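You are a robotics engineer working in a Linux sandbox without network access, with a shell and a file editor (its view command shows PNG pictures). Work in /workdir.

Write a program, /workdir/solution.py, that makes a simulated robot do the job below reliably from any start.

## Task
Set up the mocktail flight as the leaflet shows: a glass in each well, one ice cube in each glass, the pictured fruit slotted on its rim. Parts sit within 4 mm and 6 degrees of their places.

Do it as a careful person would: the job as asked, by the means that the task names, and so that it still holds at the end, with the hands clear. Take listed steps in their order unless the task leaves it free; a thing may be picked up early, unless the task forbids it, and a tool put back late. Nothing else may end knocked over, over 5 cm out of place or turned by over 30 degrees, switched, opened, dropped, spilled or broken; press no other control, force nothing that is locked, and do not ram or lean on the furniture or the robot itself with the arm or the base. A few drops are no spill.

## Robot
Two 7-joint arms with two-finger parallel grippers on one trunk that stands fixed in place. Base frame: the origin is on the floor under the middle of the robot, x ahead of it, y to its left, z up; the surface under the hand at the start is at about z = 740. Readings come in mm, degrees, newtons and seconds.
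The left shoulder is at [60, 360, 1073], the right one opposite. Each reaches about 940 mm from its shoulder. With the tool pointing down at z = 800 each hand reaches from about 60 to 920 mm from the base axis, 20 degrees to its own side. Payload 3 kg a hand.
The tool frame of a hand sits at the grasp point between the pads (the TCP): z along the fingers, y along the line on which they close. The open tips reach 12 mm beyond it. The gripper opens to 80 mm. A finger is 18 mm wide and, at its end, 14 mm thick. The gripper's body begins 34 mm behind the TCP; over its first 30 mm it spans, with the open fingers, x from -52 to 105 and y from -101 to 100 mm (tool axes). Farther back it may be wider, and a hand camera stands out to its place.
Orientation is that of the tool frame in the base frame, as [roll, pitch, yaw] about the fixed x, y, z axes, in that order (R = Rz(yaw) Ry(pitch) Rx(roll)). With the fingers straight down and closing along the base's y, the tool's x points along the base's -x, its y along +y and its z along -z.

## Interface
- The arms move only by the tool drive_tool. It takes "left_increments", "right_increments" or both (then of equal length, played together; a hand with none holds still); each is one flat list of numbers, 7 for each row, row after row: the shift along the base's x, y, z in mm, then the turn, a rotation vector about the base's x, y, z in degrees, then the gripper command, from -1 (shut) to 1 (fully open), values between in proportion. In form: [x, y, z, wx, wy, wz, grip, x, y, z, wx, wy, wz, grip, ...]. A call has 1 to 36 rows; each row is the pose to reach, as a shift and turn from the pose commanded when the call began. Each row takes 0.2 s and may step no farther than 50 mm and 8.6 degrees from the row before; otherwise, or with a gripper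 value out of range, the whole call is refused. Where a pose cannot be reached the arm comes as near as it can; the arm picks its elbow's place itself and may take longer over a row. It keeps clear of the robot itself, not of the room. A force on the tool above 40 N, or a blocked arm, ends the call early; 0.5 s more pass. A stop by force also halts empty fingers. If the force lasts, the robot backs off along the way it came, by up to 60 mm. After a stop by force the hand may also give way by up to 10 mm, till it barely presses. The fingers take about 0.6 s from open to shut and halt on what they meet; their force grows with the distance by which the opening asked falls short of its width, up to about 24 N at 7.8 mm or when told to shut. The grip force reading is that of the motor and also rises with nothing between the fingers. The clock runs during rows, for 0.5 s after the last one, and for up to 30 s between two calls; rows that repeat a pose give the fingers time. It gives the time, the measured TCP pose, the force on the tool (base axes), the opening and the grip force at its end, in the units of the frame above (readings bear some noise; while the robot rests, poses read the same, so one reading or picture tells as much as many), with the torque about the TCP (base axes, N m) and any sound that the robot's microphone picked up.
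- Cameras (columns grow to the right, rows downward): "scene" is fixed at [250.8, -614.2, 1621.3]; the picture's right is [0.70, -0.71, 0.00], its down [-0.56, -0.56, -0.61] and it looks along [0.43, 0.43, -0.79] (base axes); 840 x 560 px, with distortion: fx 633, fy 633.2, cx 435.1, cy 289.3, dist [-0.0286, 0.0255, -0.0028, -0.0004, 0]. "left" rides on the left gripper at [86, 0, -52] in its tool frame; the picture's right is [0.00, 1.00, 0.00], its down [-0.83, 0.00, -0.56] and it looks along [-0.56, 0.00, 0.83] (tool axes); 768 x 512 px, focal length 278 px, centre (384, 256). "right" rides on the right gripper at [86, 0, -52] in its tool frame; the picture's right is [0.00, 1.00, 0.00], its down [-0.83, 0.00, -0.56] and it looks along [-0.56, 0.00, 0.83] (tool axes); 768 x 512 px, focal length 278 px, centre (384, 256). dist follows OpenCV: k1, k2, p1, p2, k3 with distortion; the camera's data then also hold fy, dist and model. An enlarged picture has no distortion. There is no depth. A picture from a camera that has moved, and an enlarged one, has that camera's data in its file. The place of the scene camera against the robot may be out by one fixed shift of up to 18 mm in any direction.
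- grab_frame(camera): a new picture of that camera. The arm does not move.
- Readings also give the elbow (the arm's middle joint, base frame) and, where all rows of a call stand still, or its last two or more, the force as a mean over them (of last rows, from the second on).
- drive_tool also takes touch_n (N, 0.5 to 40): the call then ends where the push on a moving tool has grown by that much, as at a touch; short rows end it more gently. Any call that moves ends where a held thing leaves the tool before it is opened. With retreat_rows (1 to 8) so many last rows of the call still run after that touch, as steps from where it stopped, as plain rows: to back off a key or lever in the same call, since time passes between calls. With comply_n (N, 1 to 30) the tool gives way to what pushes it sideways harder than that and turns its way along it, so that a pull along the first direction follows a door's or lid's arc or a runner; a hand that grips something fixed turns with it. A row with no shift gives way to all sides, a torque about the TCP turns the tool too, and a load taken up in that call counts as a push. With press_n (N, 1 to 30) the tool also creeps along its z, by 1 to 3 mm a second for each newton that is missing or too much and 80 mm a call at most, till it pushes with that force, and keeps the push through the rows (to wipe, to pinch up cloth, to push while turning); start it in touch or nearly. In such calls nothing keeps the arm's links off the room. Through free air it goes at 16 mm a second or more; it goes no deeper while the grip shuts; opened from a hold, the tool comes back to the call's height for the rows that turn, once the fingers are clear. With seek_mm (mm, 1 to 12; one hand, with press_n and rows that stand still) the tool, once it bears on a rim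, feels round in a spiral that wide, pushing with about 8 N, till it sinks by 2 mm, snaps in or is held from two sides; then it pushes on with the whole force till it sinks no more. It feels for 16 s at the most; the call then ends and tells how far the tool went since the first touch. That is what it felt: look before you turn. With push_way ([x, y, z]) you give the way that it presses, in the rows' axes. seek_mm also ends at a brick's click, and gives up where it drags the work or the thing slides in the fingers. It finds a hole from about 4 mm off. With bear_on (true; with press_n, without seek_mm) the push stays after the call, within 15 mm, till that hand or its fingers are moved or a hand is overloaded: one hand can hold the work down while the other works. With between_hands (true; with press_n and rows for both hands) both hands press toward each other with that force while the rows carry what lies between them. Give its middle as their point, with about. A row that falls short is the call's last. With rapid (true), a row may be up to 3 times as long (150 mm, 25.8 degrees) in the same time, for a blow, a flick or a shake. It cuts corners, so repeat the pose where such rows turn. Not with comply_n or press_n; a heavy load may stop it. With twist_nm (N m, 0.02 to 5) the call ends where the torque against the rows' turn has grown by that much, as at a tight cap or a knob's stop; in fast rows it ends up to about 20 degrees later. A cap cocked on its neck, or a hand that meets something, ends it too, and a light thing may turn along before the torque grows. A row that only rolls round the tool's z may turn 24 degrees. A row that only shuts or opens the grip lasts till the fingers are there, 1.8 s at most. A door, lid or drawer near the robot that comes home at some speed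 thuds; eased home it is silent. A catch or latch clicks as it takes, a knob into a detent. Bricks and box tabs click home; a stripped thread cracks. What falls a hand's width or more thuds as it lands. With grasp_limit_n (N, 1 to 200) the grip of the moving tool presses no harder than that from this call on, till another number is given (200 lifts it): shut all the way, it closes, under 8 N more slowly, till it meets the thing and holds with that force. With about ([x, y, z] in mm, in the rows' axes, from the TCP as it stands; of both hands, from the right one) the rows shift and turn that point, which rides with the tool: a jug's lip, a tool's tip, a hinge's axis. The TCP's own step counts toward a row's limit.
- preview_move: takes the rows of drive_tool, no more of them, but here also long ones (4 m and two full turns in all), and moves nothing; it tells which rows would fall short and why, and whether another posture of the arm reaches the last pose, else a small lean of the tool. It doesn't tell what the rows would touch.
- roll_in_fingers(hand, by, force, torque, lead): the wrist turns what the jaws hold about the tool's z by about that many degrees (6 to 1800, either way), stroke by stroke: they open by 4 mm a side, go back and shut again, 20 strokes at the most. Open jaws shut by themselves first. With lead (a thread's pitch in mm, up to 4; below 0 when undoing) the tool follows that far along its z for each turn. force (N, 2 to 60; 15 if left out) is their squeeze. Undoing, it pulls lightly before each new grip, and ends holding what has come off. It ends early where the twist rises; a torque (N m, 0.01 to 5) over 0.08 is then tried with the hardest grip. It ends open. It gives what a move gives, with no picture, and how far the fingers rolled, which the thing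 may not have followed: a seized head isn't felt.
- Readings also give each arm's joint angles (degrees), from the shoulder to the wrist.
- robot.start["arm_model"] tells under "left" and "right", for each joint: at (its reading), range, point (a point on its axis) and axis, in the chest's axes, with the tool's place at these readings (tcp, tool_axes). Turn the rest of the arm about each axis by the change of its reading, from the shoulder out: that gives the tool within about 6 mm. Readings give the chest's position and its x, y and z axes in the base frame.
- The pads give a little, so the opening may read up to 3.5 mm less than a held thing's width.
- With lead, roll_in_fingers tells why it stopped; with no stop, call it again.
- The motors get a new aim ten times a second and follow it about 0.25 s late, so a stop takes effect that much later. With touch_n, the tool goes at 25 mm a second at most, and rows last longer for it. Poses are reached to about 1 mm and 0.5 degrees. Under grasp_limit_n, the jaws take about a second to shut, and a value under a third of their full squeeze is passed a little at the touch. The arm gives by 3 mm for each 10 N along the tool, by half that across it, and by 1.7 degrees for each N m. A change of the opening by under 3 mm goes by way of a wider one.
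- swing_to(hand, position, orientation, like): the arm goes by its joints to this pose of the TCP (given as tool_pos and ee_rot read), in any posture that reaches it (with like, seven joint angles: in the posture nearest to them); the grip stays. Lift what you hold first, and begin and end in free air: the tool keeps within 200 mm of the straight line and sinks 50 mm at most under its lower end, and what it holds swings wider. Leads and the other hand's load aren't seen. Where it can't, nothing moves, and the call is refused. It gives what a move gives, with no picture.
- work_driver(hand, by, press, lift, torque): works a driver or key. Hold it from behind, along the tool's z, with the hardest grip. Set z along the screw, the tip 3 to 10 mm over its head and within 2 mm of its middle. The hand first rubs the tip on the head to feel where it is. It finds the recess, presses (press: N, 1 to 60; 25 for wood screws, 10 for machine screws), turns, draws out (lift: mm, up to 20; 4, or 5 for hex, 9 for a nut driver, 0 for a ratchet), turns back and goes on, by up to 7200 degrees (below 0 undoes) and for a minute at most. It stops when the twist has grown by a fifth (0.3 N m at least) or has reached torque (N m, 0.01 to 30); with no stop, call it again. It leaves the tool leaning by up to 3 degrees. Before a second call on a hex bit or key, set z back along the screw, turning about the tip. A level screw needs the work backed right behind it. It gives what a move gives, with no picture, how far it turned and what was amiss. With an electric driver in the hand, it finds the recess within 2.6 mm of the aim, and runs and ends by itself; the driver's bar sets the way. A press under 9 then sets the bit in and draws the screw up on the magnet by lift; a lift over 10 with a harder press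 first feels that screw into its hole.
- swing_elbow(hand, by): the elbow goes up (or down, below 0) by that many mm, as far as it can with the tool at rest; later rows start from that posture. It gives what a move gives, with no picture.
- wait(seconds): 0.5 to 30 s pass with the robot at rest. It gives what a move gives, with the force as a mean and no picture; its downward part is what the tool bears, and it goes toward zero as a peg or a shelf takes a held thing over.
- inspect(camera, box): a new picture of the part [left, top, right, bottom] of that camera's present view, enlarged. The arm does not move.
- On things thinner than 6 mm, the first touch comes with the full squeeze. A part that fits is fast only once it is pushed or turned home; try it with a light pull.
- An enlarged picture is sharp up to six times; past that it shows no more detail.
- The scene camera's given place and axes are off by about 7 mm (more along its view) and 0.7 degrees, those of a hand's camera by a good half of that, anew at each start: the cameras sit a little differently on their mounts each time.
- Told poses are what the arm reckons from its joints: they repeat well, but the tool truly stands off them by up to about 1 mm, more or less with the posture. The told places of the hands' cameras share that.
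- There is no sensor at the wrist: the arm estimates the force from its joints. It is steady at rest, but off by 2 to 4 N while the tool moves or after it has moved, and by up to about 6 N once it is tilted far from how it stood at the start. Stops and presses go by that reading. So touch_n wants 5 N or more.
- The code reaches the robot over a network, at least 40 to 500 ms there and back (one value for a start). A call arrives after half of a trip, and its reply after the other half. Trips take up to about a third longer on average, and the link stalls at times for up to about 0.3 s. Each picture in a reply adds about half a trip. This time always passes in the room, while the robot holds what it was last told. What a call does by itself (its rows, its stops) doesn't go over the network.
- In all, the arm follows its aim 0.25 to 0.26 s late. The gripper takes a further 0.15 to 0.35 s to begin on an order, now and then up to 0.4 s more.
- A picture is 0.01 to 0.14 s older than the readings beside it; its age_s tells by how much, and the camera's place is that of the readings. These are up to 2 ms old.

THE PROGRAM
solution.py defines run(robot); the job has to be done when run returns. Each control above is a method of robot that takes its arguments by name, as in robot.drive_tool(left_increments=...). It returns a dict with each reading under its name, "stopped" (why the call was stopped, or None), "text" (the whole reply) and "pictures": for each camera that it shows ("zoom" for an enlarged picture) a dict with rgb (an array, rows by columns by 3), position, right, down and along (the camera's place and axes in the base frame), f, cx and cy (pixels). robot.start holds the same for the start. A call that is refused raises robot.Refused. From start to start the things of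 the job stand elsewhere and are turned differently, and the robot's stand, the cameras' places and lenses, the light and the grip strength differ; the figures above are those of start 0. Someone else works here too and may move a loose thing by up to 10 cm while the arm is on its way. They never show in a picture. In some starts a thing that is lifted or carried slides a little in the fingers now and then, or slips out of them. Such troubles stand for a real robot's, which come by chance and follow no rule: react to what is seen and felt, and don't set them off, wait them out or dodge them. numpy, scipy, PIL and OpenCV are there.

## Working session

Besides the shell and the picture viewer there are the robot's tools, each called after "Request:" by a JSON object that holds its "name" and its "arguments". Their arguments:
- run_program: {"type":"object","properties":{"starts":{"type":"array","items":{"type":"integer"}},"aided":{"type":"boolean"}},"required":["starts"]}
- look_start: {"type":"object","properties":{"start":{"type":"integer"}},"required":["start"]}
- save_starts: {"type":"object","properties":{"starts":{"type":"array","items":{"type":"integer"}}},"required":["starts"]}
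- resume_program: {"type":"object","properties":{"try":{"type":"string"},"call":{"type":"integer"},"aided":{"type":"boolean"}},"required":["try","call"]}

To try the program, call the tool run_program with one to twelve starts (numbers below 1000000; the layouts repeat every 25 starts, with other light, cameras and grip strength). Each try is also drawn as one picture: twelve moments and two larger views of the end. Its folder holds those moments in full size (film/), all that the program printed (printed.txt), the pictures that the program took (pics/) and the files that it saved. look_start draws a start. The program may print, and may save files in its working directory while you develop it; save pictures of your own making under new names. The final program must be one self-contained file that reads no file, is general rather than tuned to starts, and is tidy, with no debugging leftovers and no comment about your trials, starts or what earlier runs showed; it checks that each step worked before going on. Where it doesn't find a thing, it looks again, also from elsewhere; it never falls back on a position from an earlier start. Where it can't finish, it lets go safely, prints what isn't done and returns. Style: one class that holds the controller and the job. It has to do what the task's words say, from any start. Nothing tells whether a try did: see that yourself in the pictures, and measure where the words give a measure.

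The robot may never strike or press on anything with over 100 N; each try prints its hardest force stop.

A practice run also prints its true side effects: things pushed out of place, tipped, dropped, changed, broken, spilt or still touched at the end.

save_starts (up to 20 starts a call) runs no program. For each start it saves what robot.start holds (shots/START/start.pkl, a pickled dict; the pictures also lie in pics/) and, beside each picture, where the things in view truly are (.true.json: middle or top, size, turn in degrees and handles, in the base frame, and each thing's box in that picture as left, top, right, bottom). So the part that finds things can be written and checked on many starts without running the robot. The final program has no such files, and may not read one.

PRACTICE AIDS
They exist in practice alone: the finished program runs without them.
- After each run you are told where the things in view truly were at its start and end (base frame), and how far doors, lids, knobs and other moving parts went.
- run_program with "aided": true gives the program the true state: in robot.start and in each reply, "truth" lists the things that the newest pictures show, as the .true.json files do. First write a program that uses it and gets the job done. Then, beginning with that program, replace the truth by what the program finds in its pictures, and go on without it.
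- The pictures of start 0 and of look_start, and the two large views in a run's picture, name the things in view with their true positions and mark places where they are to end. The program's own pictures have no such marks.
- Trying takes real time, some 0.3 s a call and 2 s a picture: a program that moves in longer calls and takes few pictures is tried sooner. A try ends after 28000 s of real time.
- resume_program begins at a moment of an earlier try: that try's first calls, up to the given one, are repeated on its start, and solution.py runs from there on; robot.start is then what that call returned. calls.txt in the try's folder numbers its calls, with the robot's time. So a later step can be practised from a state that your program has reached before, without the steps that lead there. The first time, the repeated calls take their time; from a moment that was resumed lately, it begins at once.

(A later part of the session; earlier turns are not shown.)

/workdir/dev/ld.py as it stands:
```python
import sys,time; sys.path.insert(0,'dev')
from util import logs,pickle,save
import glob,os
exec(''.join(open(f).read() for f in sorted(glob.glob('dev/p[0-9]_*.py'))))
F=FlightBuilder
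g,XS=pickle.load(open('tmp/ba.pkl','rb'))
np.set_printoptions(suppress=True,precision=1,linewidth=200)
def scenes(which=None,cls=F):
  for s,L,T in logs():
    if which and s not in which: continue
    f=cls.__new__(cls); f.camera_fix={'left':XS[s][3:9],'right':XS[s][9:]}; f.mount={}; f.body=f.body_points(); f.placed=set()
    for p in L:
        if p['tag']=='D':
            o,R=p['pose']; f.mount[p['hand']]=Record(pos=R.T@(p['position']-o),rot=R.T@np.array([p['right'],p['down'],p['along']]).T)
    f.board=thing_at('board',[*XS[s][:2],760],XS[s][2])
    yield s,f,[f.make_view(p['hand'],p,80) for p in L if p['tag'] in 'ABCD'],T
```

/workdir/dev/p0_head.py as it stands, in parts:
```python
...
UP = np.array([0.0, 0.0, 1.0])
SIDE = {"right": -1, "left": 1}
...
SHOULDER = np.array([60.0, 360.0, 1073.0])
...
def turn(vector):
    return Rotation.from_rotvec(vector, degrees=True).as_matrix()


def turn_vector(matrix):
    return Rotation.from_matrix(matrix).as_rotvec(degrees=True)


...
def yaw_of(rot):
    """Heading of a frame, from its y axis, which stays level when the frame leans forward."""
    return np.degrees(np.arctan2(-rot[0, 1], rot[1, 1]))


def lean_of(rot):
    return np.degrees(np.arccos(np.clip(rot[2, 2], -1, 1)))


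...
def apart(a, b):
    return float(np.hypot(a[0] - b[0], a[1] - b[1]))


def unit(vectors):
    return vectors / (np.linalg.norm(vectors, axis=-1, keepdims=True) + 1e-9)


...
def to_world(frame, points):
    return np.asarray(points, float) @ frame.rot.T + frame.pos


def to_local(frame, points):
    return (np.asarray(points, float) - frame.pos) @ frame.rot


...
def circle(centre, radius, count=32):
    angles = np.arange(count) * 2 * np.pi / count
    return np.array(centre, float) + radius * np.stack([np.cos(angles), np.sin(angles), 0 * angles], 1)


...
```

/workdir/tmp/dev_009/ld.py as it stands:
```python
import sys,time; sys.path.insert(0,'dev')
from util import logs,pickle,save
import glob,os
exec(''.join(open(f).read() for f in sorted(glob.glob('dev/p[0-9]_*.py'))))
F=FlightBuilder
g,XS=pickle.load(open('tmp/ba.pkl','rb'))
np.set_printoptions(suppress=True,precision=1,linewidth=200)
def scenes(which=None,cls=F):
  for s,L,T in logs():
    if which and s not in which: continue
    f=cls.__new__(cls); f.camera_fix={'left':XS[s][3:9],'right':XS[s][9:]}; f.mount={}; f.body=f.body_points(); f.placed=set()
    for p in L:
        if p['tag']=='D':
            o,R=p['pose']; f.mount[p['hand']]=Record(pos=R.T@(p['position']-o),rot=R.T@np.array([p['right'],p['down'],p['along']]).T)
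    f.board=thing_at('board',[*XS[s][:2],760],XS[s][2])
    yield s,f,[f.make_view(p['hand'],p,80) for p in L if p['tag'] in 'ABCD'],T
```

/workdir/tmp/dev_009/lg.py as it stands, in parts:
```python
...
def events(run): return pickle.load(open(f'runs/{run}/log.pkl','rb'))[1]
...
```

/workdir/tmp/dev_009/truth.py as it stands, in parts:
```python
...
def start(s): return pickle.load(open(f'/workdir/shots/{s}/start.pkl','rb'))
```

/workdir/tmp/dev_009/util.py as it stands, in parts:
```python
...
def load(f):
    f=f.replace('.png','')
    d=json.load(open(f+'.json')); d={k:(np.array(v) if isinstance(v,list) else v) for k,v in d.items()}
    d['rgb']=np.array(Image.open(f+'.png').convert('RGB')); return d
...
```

```bash
cd /workdir; for s in 29 32 35 38 4; do echo == $s; grep -E "DROP|  !.*left the" runs/011_start$s/dbg.txt | cut -c1-130 | sort -k2,3 -s; done; cat > tmp/m.py <<'E'
exec(open('dev/lg.py').read())
for r,a,b in (('011_start28',22,60),):
  for n,h,kw,o in events(r):
    if a<n<b and h=='left': print(n,kw,o[h+'_tool_pos'],o[h+'_ee_rot'],o[h+'_joint angles'],o[h+'_contact_force'],str(o['stopped'])[:40])
import json
st=pickle.load(open(glob.glob('shots/*/start.pkl')[0],'rb')); print(json.dumps(st['arm_model']['left'])); print(json.dumps(st['arm_model']['right'])[:400])
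E
python3 tmp/m.py
```

```text
== 29
  !50 left [752.4, -1.0, 794.9] w10.2 stopped in row 5 (left hand): the held thing left the tool; the commanded pose is now the me
== 32
DROP f1 s3.3 left t6 w21.8 tcp[ 0.2 -0.2  8. ] lean0.0 d[ 0.5 -1.7] a0.1 q1.00 [0]
DROP f1 s9 left t6 w21.8 tcp[ 0.4 -0.2  8.4] lean0.3 d[ 0.3 -1.6] a0.1 q1.00 [0]
DROP f2.5 s30 left t6 w21.8 tcp[ 0.1 -0.2  7.2] lean0.0 d[ 0.4 -1.5] a0.1 q1.00 [0]
DROP f7 s3.3 left t6 w21.8 tcp[ 0.4 -0.1  7.9] lean0.0 d[ 0.6 -2. ] a0.4 q1.00 [0]
DROP f7 s30 left t6 w21.8 tcp[ 0.9 -0.2  8. ] lean0.0 d[ 0.5 -1.6] a0.2 q1.00 [0]
DROP f7 s9 left t0 w21.8 tcp[ 0.4 -0.2  6.8] lean0.0 d[ 0.  -1.8] a0.4 q1.00 [0]
DROP f7 s9 left t6 w21.8 tcp[ 0.5 -0.2  8.2] lean0.0 d[-16.3 -23.2] a-2.5 q1.00 [0]
== 35
DROP f1 s3.3 right t0 w21.9 tcp[ 0.5 -1.   5.3] lean0.1 d[-2.6 -6. ] a-29.2 q1.00 [0]
DROP f1 s9 right t0 w21.9 tcp[ 2.5 -0.1  7. ] lean0.2 d[2.5 1.8] a0.2 q1.00 [0]
DROP f7 s3.3 right t6 w21.9 tcp[-4.   1.2  4.4] lean0.1 d[-4.5  3. ] a-0.4 q1.00 [0]
DROP f7 s9 right t6 w21.9 tcp[ 0.6  3.3 14.3] lean0.1 d[-4.7  5.4] a2.3 q1.00 [0]
== 38
DROP f1 s3.3 left t29 w21.9 tcp[-1.9  0.1  9.9] lean0.0 d[-2. -1.] a-0.2 q1.00 [0]
DROP f1 s3.3 right t29 w21.9 tcp[-1. -0. 11.] lean0.0 d[-1.   3.1] a-0.1 q1.00 [0]
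DROP f1 s3.3 left t29 w21.9 tcp[-2.7  0.   9.9] lean0.1 d[-2.3 -1.1] a-0.5 q1.00 [0]
DROP f1 s9 left t29 w21.9 tcp[-2.1  0.1  8.9] lean0.0 d[-2.1 -1.1] a-0.3 q1.00 [0]
DROP f1 s9 left t34 w21.9 tcp[ 0.3  0.1 10. ] lean0.3 d[-2.4 -1.6] a-0.1 q1.00 [0]
DROP f1 s9 left t29 w21.9 tcp[-1.8  0.   9.9] lean0.0 d[-2.1 -1.1] a-0.0 q1.00 [0]
DROP f2.5 s30 left t29 w21.9 tcp[-2.  0. 10.] lean0.0 d[-2.1 -0.9] a-0.1 q1.00 [0]
DROP f2.5 s30 right t29 w21.9 tcp[-0.9 -0.  10.3] lean0.1 d[0.3 1.9] a1.6 q1.00 [0]
DROP f7 s3.3 left t29 w21.8 tcp[-2.   0.   9.9] lean0.0 d[-2.2 -0.5] a-0.1 q1.00 [0]
DROP f7 s3.3 left t29 w21.8 tcp[-2.1  0.2 10.1] lean0.0 d[-2.3 -1.2] a0.2 q1.00 [0]
DROP f7 s3.3 right t29 w21.8 tcp[-1.8 -0.1 10.4] lean0.2 d[-1.2  7.2] a-2.4 q1.00 [0]
DROP f7 s30 left t29 w21.8 tcp[-2.3  0.1  9.8] lean0.2 d[-2.1 -0.9] a-0.3 q1.00 [0]
DROP f7 s30 left t29 w21.8 tcp[-2.2  0.1  9.4] lean0.1 d[-2.3 -2. ] a-0.1 q1.00 [0]
DROP f7 s9 right t29 w21.8 tcp[-1.2 -0.  10.3] lean0.1 d[-1.4  3. ] a-0.3 q1.00 [0]
DROP f7 s9 left t29 w21.8 tcp[-2.6  0.  10.2] lean0.1 d[ 20.1 -18.7] a4.0 q1.00 [0]
DROP f7 s9 right t29 w21.8 tcp[-2.2 -0.1 10.1] lean0.1 d[-1.1  2.7] a-0.1 q1.00 [0]
  !313 left [588.0, -1.5, 796.8] w3.0 stopped in row 5 (left hand): the held thing left the tool; the commanded pose is now the me
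== 4
DROP f1 s3.3 right t6 w21.8 tcp[-0.9 -0.1  8.8] lean0.1 d[-0.9  1.7] a-0.1 q1.00 [0]
DROP f1 s9 right t6 w21.8 tcp[-1.3 -0.1  9. ] lean0.0 d[-1.2  1.4] a-0.1 q1.00 [0]
DROP f1 s9 right t6 w21.8 tcp[-0.7 -0.1  8.4] lean0.1 d[-0.8  2.1] a-0.0 q1.00 [0]
DROP f2.5 s30 right t6 w21.8 tcp[-1.2 -0.1  7.6] lean0.0 d[-1.5  2. ] a-0.1 q1.00 [0]
DROP f7 s3.3 left t6 w21.8 tcp[-1.4  0.   8.3] lean0.0 d[-1.  -1.9] a-0.3 q1.00 [0]
DROP f7 s3.3 left t6 w21.8 tcp[-0.9  0.   7.9] lean0.0 d[-1.7 -1.5] a-0.1 q1.00 [0]
DROP f7 s30 left t6 w21.8 tcp[-0.9  0.   8.2] lean0.0 d[-1.3 -1.7] a-0.1 q1.00 [0]
DROP f7 s9 left t6 w21.8 tcp[-0.9  0.   8.7] lean0.1 d[-1.3 -1.8] a-0.2 q1.00 [0]
DROP f7 s9 left t6 w21.8 tcp[-1.2  0.   8.1] lean0.0 d[-1.4 -1.9] a-0.6 q1.00 [0]
24 {} [891.3, 107.0, 805.3] [-179.9, -42.0, 7.1] [35.6, 76.0, -30.7, 58.0, 8.5, 14.9, -143.9] [0.1, -0.6, 0.6] None
26 {'touch_n': 7} [895.9, 102.3, 786.8] [179.0, -43.0, 7.8] [34.2, 80.5, -30.8, 52.3, 7.6, 14.8, -141.4] [-1.0, -0.5, 0.5] stopped in row 8 (left hand): the arm wa
29 {} [895.1, 103.0, 784.8] [179.2, -42.6, 7.6] [34.1, 80.4, -30.6, 52.4, 7.5, 15.0, -141.6] [0.2, -1.8, 0.5] None
30 {} [894.8, 102.9, 939.2] [179.2, -42.6, 7.5] [37.6, 60.7, -30.5, 66.0, 6.7, 20.4, -147.9] [-0.2, -0.8, -0.5] None
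31 {} [629.9, 460.8, 979.0] [180.0, -20.0, 0.0] [6.6, 5.7, -16.4, 133.3, 12.8, 22.0, -200.5] [0.0, 0.7, 1.0] None
41 {} [756.5, 444.4, 978.7] [179.9, -33.9, -0.1] [-6.0, 22.4, 0.5, 115.2, 19.1, 9.2, -203.7] [-1.3, -0.5, 0.1] None
43 {} [746.5, 143.5, 979.9] [179.9, -33.9, -0.1] [38.3, 26.6, -22.2, 110.6, -7.9, 12.6, -151.7] [-0.8, -2.0, 0.8] None
45 {} [616.6, 193.9, 979.5] [179.9, -20.3, -0.1] [36.9, 6.1, -20.0, 132.8, -9.9, 22.4, -154.4] [-0.3, 0.0, 0.8] None
47 {} [617.1, 484.2, 979.5] [-179.9, -19.9, 0.1] [14.6, 4.8, -26.9, 134.5, 15.9, 22.4, -205.3] [-0.8, -0.8, 0.6] None
49 {} [891.6, 107.0, 804.8] [179.9, -41.9, 7.2] [38.4, 78.2, -35.6, 57.1, 19.9, 15.9, -150.2] [-0.5, 0.2, 1.5] None
51 {'touch_n': 7} [894.5, 103.0, 780.7] [179.1, -42.7, 7.6] [36.5, 83.4, -35.8, 50.7, 18.8, 15.9, -147.2] [-1.3, 0.6, 0.4] None
54 {} [894.9, 102.7, 781.1] [179.4, -42.9, 7.3] [36.5, 83.4, -36.0, 50.7, 18.7, 15.8, -147.3] [0.0, -1.6, 0.2] None
55 {} [891.4, 107.3, 926.2] [-179.7, -42.0, 6.8] [41.5, 63.2, -36.3, 66.9, 17.4, 20.5, -154.1] [-0.2, -2.2, 0.0] None
56 {} [630.1, 460.3, 980.1] [179.9, -20.0, 0.4] [19.4, 6.2, -29.0, 133.1, 15.9, 22.5, -202.3] [-0.3, -0.3, -0.4] None
{"at": [3.82, -30.05, 2.78, 153.24, 1.66, 56.79, 5.3], "range": [[-164.0, 164.0], [-99.0, 99.0], [-164.0, 164.0], [6.0, 174.0], [-164.0, 164.0], [-33.0, 179.0], [-209.0, 119.0]], "point": [[60.0, 360.0, 0.0], [60.0, 360.0, 0.0], [-97.9, 370.5, 273.5], [-27.0, 361.8, 314.8], [337.7, 325.5, 173.4], [337.7, 325.5, 173.4], [425.3, 317.4, 66.5]], "axis": [[0.0, 0.0, -1.0], [0.0666, 0.9978, 0.0], [0.4996, -0.0333, -0.8656], [0.1083, 0.9938, 0.0242], [-0.833, 0.0775, 0.5478], [0.0926, 0.9957, 0.0001], [0.0, -0.0001, 1.0]], "slides": [false, false, false, false, false, false, false], "tcp": [425.3, 317.4, -33.5], "tool_axes":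 [[-1.0, 0.0002, 0.0], [0.0002, 1.0, 0.0001], [0.0, 0.0001, -1.0]]}
{"at": [-30.57, -22.76, -0.01, 140.7, 0.09, 62.1, -30.6], "range": [[-164.0, 164.0], [-99.0, 99.0], [-164.0, 164.0], [6.0, 174.0], [-164.0, 164.0], [-33.0, 179.0], [-209.0, 119.0]], "point": [[60.0, -360.0, 0.0], [60.0, -360.0, 0.0], [-45.2, -297.8, 291.4], [20.2, -336.5, 323.3], [345.6, -528.8, 216.3], [345.6, -528.8, 216.3], [421.3, -573.5, 109.2]], "axis": [[0.0, 0.0, 1.0], [0.5086, 0.861, 0.0]
```

View /workdir/runs/011_start28/film.png

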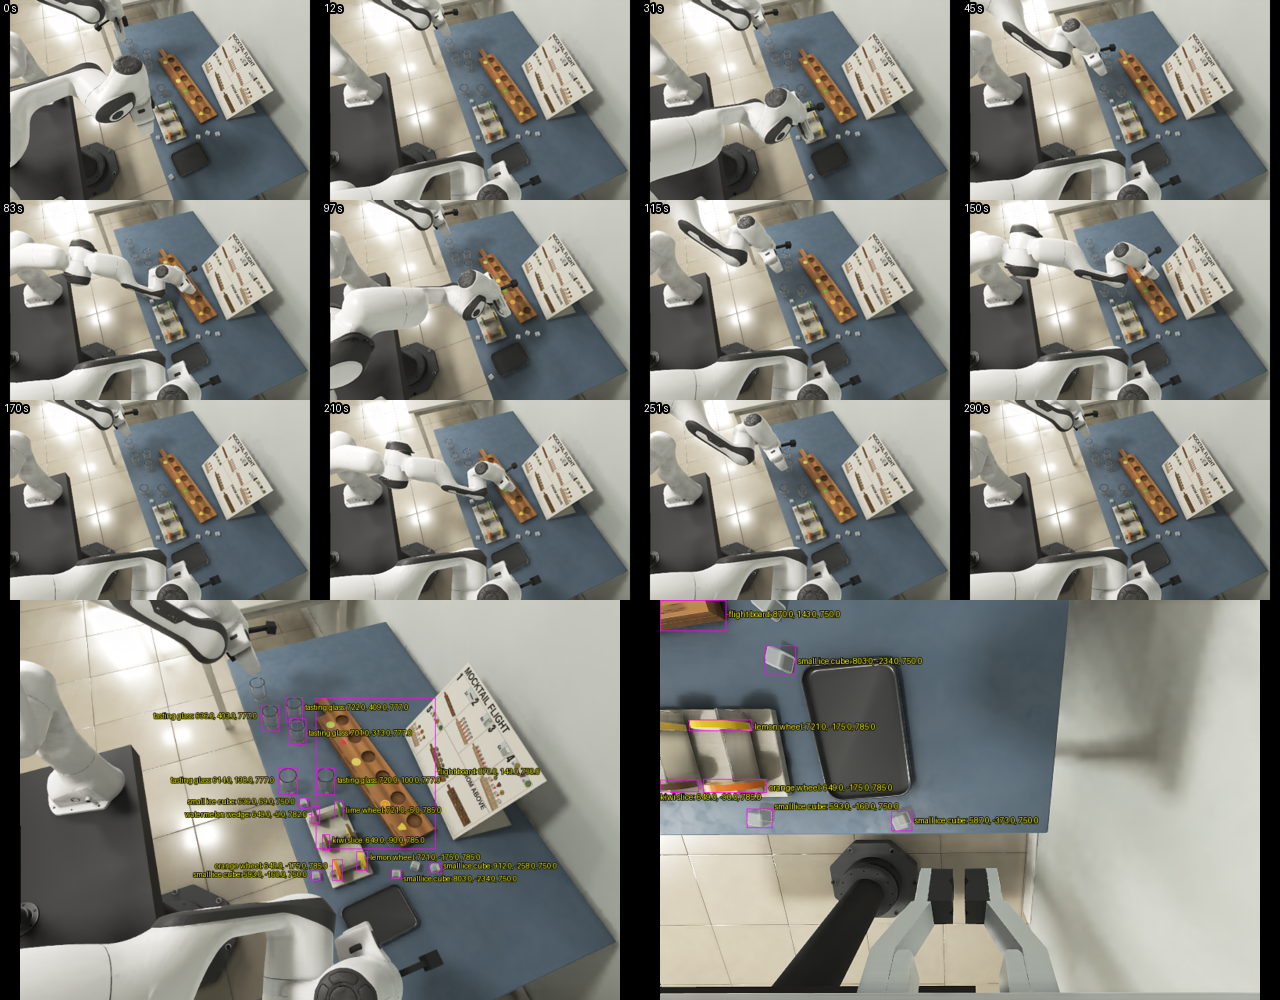

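```bash
cd /workdir && cat > tmp/m.py <<'E'
exec(open('dev/lg.py').read())
np.set_printoptions(precision=2)
for r in ('010_start29','011_start38'):
    L,E=pickle.load(open(f'runs/{r}/log.pkl','rb'))
    st=pickle.loads(L[-1]['state']); print(r,{h:m.pos for h,m in st['mount'].items()},st['camera_fix'])
    for l in L[:3]+L[5:8]+L[10::12]:
        o=[e for e in E if e[0]<l['n']][-1][3]; h=l['hand']
        t=Record(pos=np.array(o[h+'_tool_pos']),rot=Rotation.from_euler('xyz',o[h+'_ee_rot'],degrees=True).as_matrix())
        p=l['picture']; A=np.array([p['right'],p['down'],p['along']]).T
        print(l['n'],h,l['by'],t.pos.round(),round(yaw_of(t.rot)),'local',to_local(t,p['position']),'world diff',np.array(p['position'])-to_world(t,st['mount'][h].pos),turn_vector(A@st['mount'][h].rot.T@t.rot.T))
for n,h,kw,o in events('011_start28'):
    if 68<n and h=='left': print(n,list(kw),o[h+'_tool_pos'],o[h+'_ee_rot'],o[h+'_joint angles'])
E
python3 tmp/m.py
```

```text
010_start29 {'right': array([ 86.31,   1.7 , -52.25]), 'left': array([ 87.8 ,  -0.75, -52.  ])} {'right': array([-1.4 ,  0.21,  6.61,  0.11, -0.13, -0.69]), 'left': array([ 1.12,  4.34, -1.74, -0.07,  0.26, -0.22])}
4 right get_ready [ 770. -420.  980.] -180 local [ 86.13  -1.69 -52.08] world diff [-0.06  3.39 -0.23] [-0.25  0.1  -0.02]
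6 left get_ready [769. 420. 980.] 180 local [ 85.39   0.56 -52.81] world diff [-2.45 -1.3  -0.68] [-0.14  0.01 -0.04]
9 right look_round [ 770. -420.  980.] -180 local [ 86.38  -1.59 -52.28] world diff [0.04 3.29 0.07] [-0.26  0.12 -0.02]
15 right look_round [ 630. -461.  980.] -180 local [ 86.4   -1.59 -52.19] world diff [ 0.1   3.29 -0.03] [-0.18  0.08  0.09]
17 left look_round [770. 420. 980.] 180 local [ 85.64   0.4  -52.64] world diff [-2.15 -1.15 -0.68] [-0.17  0.05 -0.09]
19 left look_round [760. 120. 980.] 180 local [ 85.44   0.5  -52.53] world diff [-2.25 -1.25 -0.88] [-0.17  0.07 -0.09]
25 right spot [662.  20. 856.] -174 local [ 86.51  -1.82 -51.96] world diff [-0.04  3.53 -0.17] [-0.18  0.07  0.07]
67 left look_round [617. 484. 980.] 180 local [ 85.3    0.79 -52.38] world diff [-2.48 -1.54 -0.51] [-0.13  0.03 -0.02]
110 left look_round [631. 135. 979.] 180 local [ 85.25   0.39 -52.82] world diff [-2.68 -1.14 -0.11] [-0.2   0.03 -0.08]
161 right look_at_load [ 847. -117.  846.] 168 local [ 85.94  -1.59 -51.9 ] world diff [ 0.54  3.25 -0.5 ] [-0.19  0.08  0.01]
202 right look_at_load [ 846. -117.  845.] 168 local [ 86.1   -1.64 -52.33] world diff [ 0.46  3.32 -0.03] [-0.23  0.11 -0.06]
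257 left spot [ 558. -189.  855.] -172 local [ 85.5    0.05 -52.4 ] world diff [-2.08 -1.09 -0.76] [-0.22  0.07 -0.08]
307 right spot [ 616. -523.  857.] 110 local [ 85.21  -0.47 -52.45] world diff [ 1.69  1.72 -0.35] [-0.08  0.12 -0.01]
360 right look_at_load [ 837. -205.  866.] 174 local [ 86.22  -1.52 -51.86] world diff [ 0.29  3.2  -0.41] [-0.2   0.09  0.06]
412 right look_at_load [848. -93. 874.] 174 local [ 86.06  -1.4  -51.93] world diff [ 0.16  3.1  -0.38] [-0.19  0.08  0.06]
471 left inspect_place [820.  82. 887.] 175 local [ 85.21   0.34 -52.96] world diff [-2.77 -0.84 -0.66] [-0.14  0.02 -0.03]
011_start38 {'right': array([ 86.9,   1.7, -51.9]), 'left': array([ 87.2,  -0.6, -51.8])} {'right': array([ 0.89,  0.84, -4.23, -0.23, -0.56, -0.39]), 'left': array([-1.69,  0.6 , -1.05, -0.23,  0.22,  0.03])}
4 right get_ready [ 770. -420.  980.] -180 local [ 85.78  -1.43 -52.35] world diff [-1.18  3.12 -0.25] [-0.    0.14 -0.  ]
6 left get_ready [770. 420. 980.] 180 local [ 85.61   1.21 -52.29] world diff [-1.61 -1.8  -0.48] [-0.02  0.12 -0.05]
9 right look_round [ 770. -420.  980.] -180 local [ 85.84  -1.43 -52.44] world diff [-1.18  3.12 -0.15] [-0.    0.14 -0.01]
15 right look_round [ 630. -460.  980.] -180 local [ 86.02  -1.68 -52.24] world diff [-0.95  3.38  0.03] [-0.03  0.17 -0.04]
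17 left look_round [770. 420. 980.] 180 local [ 85.74   0.67 -52.54] world diff [-1.63 -1.27 -0.21] [-0.04  0.13 -0.03]
19 left look_round [760. 120. 980.] 180 local [ 85.57   0.87 -52.29] world diff [-1.63 -1.47 -0.51] [-0.06  0.16 -0.02]
25 right pull_board [ 888. -132.  805.] -180 local [ 86.04  -1.74 -52.48] world diff [-1.07  3.43 -0.08] [ 0.03  0.11 -0.01]
65 left spot [588.   0. 856.] 180 local [ 85.49   0.69 -52.22] world diff [-1.7  -1.28 -0.47] [-0.04  0.14 -0.04]
110 left build [588.   0. 819.] 180 local [ 85.39   0.79 -52.24] world diff [-1.81 -1.38 -0.49] [0.02 0.17 0.01]
154 left build [589.  -0. 820.] 180 local [ 85.74   0.66 -52.55] world diff [-1.65 -1.25 -0.06] [-0.02  0.15 -0.05]
197 left build [588.   0. 819.] -180 local [ 85.42   0.97 -52.43] world diff [-1.86 -1.57 -0.3 ] [-0.    0.15 -0.03]
244 right build [589.   0. 819.] 180 local [ 85.87  -1.46 -52.32] world diff [-1.09  3.17 -0.13] [-0.02  0.16  0.02]
289 right build [589.  -0. 820.] 180 local [ 85.47  -1.4  -52.09] world diff [-1.34  3.1  -0.52] [-0.01  0.12 -0.05]
70 [] [631.7, 135.2, 979.9] [-179.9, -19.9, -0.1] [54.7, 12.8, -32.8, 125.4, -2.3, 25.5, -154.5]
72 [] [631.2, 425.4, 979.9] [-180.0, -20.1, 0.2] [28.7, 5.8, -34.7, 134.2, 13.9, 21.6, -197.1]
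74 [] [891.4, 107.5, 805.4] [179.9, -42.0, 7.3] [40.3, 79.5, -38.9, 57.0, 26.8, 16.4, -153.7]
76 ['touch_n'] [893.4, 104.3, 777.2] [179.4, -42.6, 7.5] [38.1, 84.9, -39.1, 50.5, 25.4, 16.5, -150.3]
79 [] [893.7, 103.8, 777.7] [179.1, -42.7, 7.6] [38.1, 84.7, -38.9, 50.6, 25.5, 16.1, -150.6]
80 [] [891.8, 107.6, 930.0] [179.7, -42.1, 7.3] [44.2, 65.1, -41.0, 66.3, 26.5, 21.7, -158.8]
81 [] [629.7, 460.3, 980.5] [-179.9, -20.1, -0.2] [27.0, 6.6, -36.5, 133.1, 18.2, 22.5, -204.4]
91 [] [781.0, 447.1, 980.2] [-179.8, -34.0, -0.1] [-0.4, 26.0, -5.4, 109.2, 23.6, 11.9, -206.3]
93 [] [771.5, 146.6, 980.3] [-179.8, -34.0, -0.1] [39.2, 30.6, -24.0, 105.1, -0.2, 14.5, -158.3]
95 [] [641.5, 197.5, 980.0] [-179.9, -19.8, -0.2] [39.1, 9.9, -23.2, 128.0, -4.4, 24.1, -159.6]
97 [] [641.0, 487.5, 980.2] [-179.9, -19.8, 0.0] [17.2, 9.0, -29.4, 129.4, 19.8, 24.4, -207.9]
99 [] [891.0, 107.0, 805.0] [179.7, -42.1, 7.5] [38.4, 77.8, -35.3, 57.8, 19.2, 15.2, -149.7]
101 ['touch_n'] [893.7, 103.7, 778.8] [179.0, -42.8, 7.8] [36.5, 83.2, -35.5, 51.3, 18.1, 15.3, -146.7]
102 [] [627.4, 463.9, 969.3] [-179.3, -19.2, -0.4] [12.6, 6.9, -22.5, 133.4, 14.0, 21.6, -201.8]
```

```bash
cd /workdir && cat > dev/fk.py <<'E'
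ARM=pickle.load(open(glob.glob('shots/*/start.pkl')[0],'rb'))['arm_model']
def fk(h,q):
    m=ARM[h]; R=np.eye(3); t=np.zeros(3); P=[];A=[]
    for k in range(7):
        p=R@m['point'][k]+t; a=R@m['axis'][k]; P.append(p+[0,0,1073.2]); A.append(a)
        D=turn(a*(q[k]-m['at'][k])); R=D@R; t=D@(t-p)+p
    return np.array(P),np.array(A),R@m['tcp']+t+[0,0,1073.2]
E
cat > tmp/m.py <<'E'
exec(open('dev/lg.py').read()); exec(open('dev/fk.py').read())
np.set_printoptions(precision=1)
for r,g in (('011_start28',[(709,101),(714,100),(718,100),(720,100)]),('011_start35',[(659,122)]*4)):
  k=0
  for n,h,kw,o in events(r):
    if kw.get('touch_n')==7:
        P,A,t=fk(h,o[h+'_joint angles']); w=P[5]; 
        for G in [g[k]]+([(694,226),(749,116)] if '35' in r else []):
            rim=circle([*G,815],25.5,72)-w; ax=A[5]; al=rim@ax; rad=np.linalg.norm(rim-al[:,None]*ax,axis=1); i=rad.argmin()
            print(r,n,G,t.round(),'wrist',w.round(),'axis6',ax.round(2),'min radial',rad[i].round(),'at axial',al[i].round(),'along forearm',(rim[i]@A[4]).round())
        k+=1
D={'left':[],'right':[]}
for r in ('010_start25','010_start29','010_start32','009_start4'):
  for n,h,kw,o in events(r):
    if 'touch_n' in kw:
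        P,A,t=fk(h,o[h+'_joint angles']); rot=Rotation.from_euler('xyz',o[h+'_ee_rot'],degrees=True).as_matrix()
        sh=SHOULDER*[1,SIDE[h],1]; al=rot[:,2]; fl=t-sh-207*al; w=fl-88*unit(fl-fl@al*al)+sh
        D[h].append([r[:3]=='009',*(P[5]-w),np.degrees(np.arcsin(A[5][2])),P[5][2],t[2]])
for h in D:
  for old in (0,1):
    d=np.array(D[h]); d=d[d[:,0]==old][:,1:]; print(h,old,'\n',np.percentile(d,[0,10,50,90,100],axis=0))
E
python3 tmp/m.py
```

```text
011_start28 26 (709, 101) [895. 102. 786.] wrist [699. 134. 890.] axis6 [0.4 0.8 0.4] min radial 49.0 at axial -76.0 along forearm -39.0
011_start28 51 (714, 100) [895. 103. 779.] wrist [696. 128. 881.] axis6 [0.3 0.9 0.4] min radial 48.0 at axial -62.0 along forearm -36.0
011_start28 76 (718, 100) [894. 105. 776.] wrist [694. 125. 876.] axis6 [0.2 0.9 0.3] min radial 48.0 at axial -55.0 along forearm -38.0
011_start28 101 (720, 100) [894. 104. 778.] wrist [695. 129. 879.] axis6 [0.3 0.9 0.4] min radial 49.0 at axial -59.0 along forearm -40.0
011_start35 42 (659, 122) [917. 202. 788.] wrist [716. 234. 882.] axis6 [0.3 0.9 0.3] min radial 28.0 at axial -155.0 along forearm -15.0
011_start35 42 (694, 226) [917. 202. 788.] wrist [716. 234. 882.] axis6 [0.3 0.9 0.3] min radial 56.0 at axial -53.0 along forearm -32.0
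011_start35 42 (749, 116) [917. 202. 788.] wrist [716. 234. 882.] axis6 [0.3 0.9 0.3] min radial 54.0 at axial -123.0 along forearm -54.0
011_start35 67 (659, 122) [916. 201. 787.] wrist [713. 221. 881.] axis6 [0.2 1.  0.2] min radial 46.0 at axial -129.0 along forearm -19.0
011_start35 67 (694, 226) [916. 201. 787.] wrist [713. 221. 881.] axis6 [0.2 1.  0.2] min radial 62.0 at axial -31.0 along forearm -36.0
011_start35 67 (749, 116) [916. 201. 787.] wrist [713. 221. 881.] axis6 [0.2 1.  0.2] min radial 56.0 at axial -113.0 along forearm -53.0
011_start35 92 (659, 122) [915. 201. 781.] wrist [710. 214. 873.] axis6 [0.1 1.  0.1] min radial 51.0 at axial -108.0 along forearm -19.0
011_start35 92 (694, 226) [915. 201. 781.] wrist [710. 214. 873.] axis6 [0.1 1.  0.1] min radial 57.0 at axial -17.0 along forearm -34.0
011_start35 92 (749, 116) [915. 201. 781.] wrist [710. 214. 873.] axis6 [0.1 1.  0.1] min radial 54.0 at axial -103.0 along forearm -50.0
011_start35 117 (659, 122) [916. 200. 787.] wrist [712. 218. 879.] axis6 [0.1 1.  0.1] min radial 48.0 at axial -122.0 along forearm -19.0
011_start35 117 (694, 226) [916. 200. 787.] wrist [712. 218. 879.] axis6 [0.1 1.  0.1] min radial 61.0 at axial -25.0 along forearm -36.0
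011_start35 117 (749, 116) [916. 200. 787.] wrist [712. 218. 879.] axis6 [0.1 1.  0.1] min radial 55.0 at axial -110.0 along forearm -52.0
left 0 
 [[ -5.2 -36.3 -10.7  -8.4 860.6 759.4]
 [ -0.1  -0.3  -0.6  -0.8 929.5 761.6]
 [ 12.1  19.8   5.   16.5 962.9 822.6]
 [ 49.6  35.7  25.3  32.4 990.2 845.5]
 [ 80.3  49.2  72.5  37.6 996.4 848.5]]
left 1 
 [[ 22.9   9.5   7.7  15.9 929.1 759.9]
 [ 23.7  19.    8.5  17.6 940.  763.5]
 [ 30.1  36.4  16.1  24.4 972.1 817.2]
 [ 59.7  46.5  33.9  33.4 992.3 843. ]
 [ 60.8  89.8  59.3  40.9 994.9 846.5]]
right 0 
 [[ -14.5  -43.1  -18.1  -28.9  878.3  759.7]
 [  -5.4  -23.2   -5.1  -21.6  923.3  762. ]
 [  -1.1    8.4   -1.5  -14.   972.2  824.4]
 [  13.7   26.8    6.7    0.   999.9  845.8]
 [  95.5   45.6   55.9   11.8 1048.5  873.8]]
right 1 
 [[   6.5  -60.5   -0.5  -34.   915.   759.2]
 [  20.7  -58.5    0.   -30.9  967.7  766.5]
 [  30.4  -41.    21.9  -27.1  983.5  798.2]
 [  68.6  -23.8   39.7    0.  1002.9  843. ]
 [  86.1  -14.2   47.5    1.1 1023.4  848.6]]
```

```bash
cd /workdir && cat > tmp/m.py <<'E'
exec(open('dev/lg.py').read()); exec(open('dev/fk.py').read())
D=[]
for r in ('010_start25','010_start29','010_start32','009_start4','011_start28','011_start35'):
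  for n,h,kw,o in events(r):
    if 'touch_n' in kw:
        P,A,t=fk(h,o[h+'_joint angles']); rot=Rotation.from_euler('xyz',o[h+'_ee_rot'],degrees=True).as_matrix()
        sh=SHOULDER*[1,SIDE[h],1]; al=rot[:,2]; fl=t-sh-207*al; d=unit(fl-fl@al*al); e=unit(fl+sh-P[5])
        phi=np.degrees(np.arctan2(np.cross(d,e)@al,d@e))*SIDE[h]
        D.append([int(r[:3]),SIDE[h],phi,t[2],180-lean_of(rot),SIDE[h]*(al@unit(np.cross(UP,t-sh)))*57,apart(t,sh)])
D=np.array(D)
for m in (D[:,0]==9,(D[:,0]>9)&(D[:,1]<0),(D[:,0]>9)&(D[:,1]>0)): print(np.percentile(D[m,2],[0,10,50,90,100]))
print(D[(D[:,3]<790)&(D[:,4]>20)&(D[:,0]==10)][:,1:].round())
E
python3 tmp/m.py
```

```text
[21.2 27.  39.4 63.3 73.9]
[-31.3 -18.1  -6.1  15.4  81.7]
[-25.   -8.2  14.9  36.7  76.4]
[[  1.   1. 761.  24.  22. 740.]
 [  1.  -0. 760.  42.   9. 877.]
 [ -1. -15. 763.  38.  16. 847.]
 [ -1. -19. 761.  29.  16. 783.]
 [ -1. -11. 762.  29.   5. 599.]
 [ -1. -20. 766.  29.  27. 586.]
 [  1.  20. 759.  29.  22. 743.]
 [ -1. -13. 762.  29.   5. 816.]
 [ -1. -14. 762.  29.  16. 661.]
 [  1.  57. 760.  29.  15. 644.]
 [ -1. -28. 761.  29.  23. 583.]
 [  1.  -7. 769.  38.   7. 856.]
 [ -1.   6. 761.  29.  -5. 760.]
 [ -1.   8. 760.  29.  15. 781.]
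 [  1.  37. 762.  29.  11. 711.]
 [ -1.   1. 761.  29.  15. 582.]
 [ -1.   1. 761.  29.  15. 780.]
 [  1.  46. 762.  29.  11. 711.]
 [ -1.  -1. 761.  24.  21. 511.]
 [ -1.  14. 761.  24.  13. 782.]
 [  1.  76. 761.  42.  15. 711.]
 [ -1.   0. 761.  24.  15. 712.]
 [ -1.  22. 765.  24.  22. 564.]]
```

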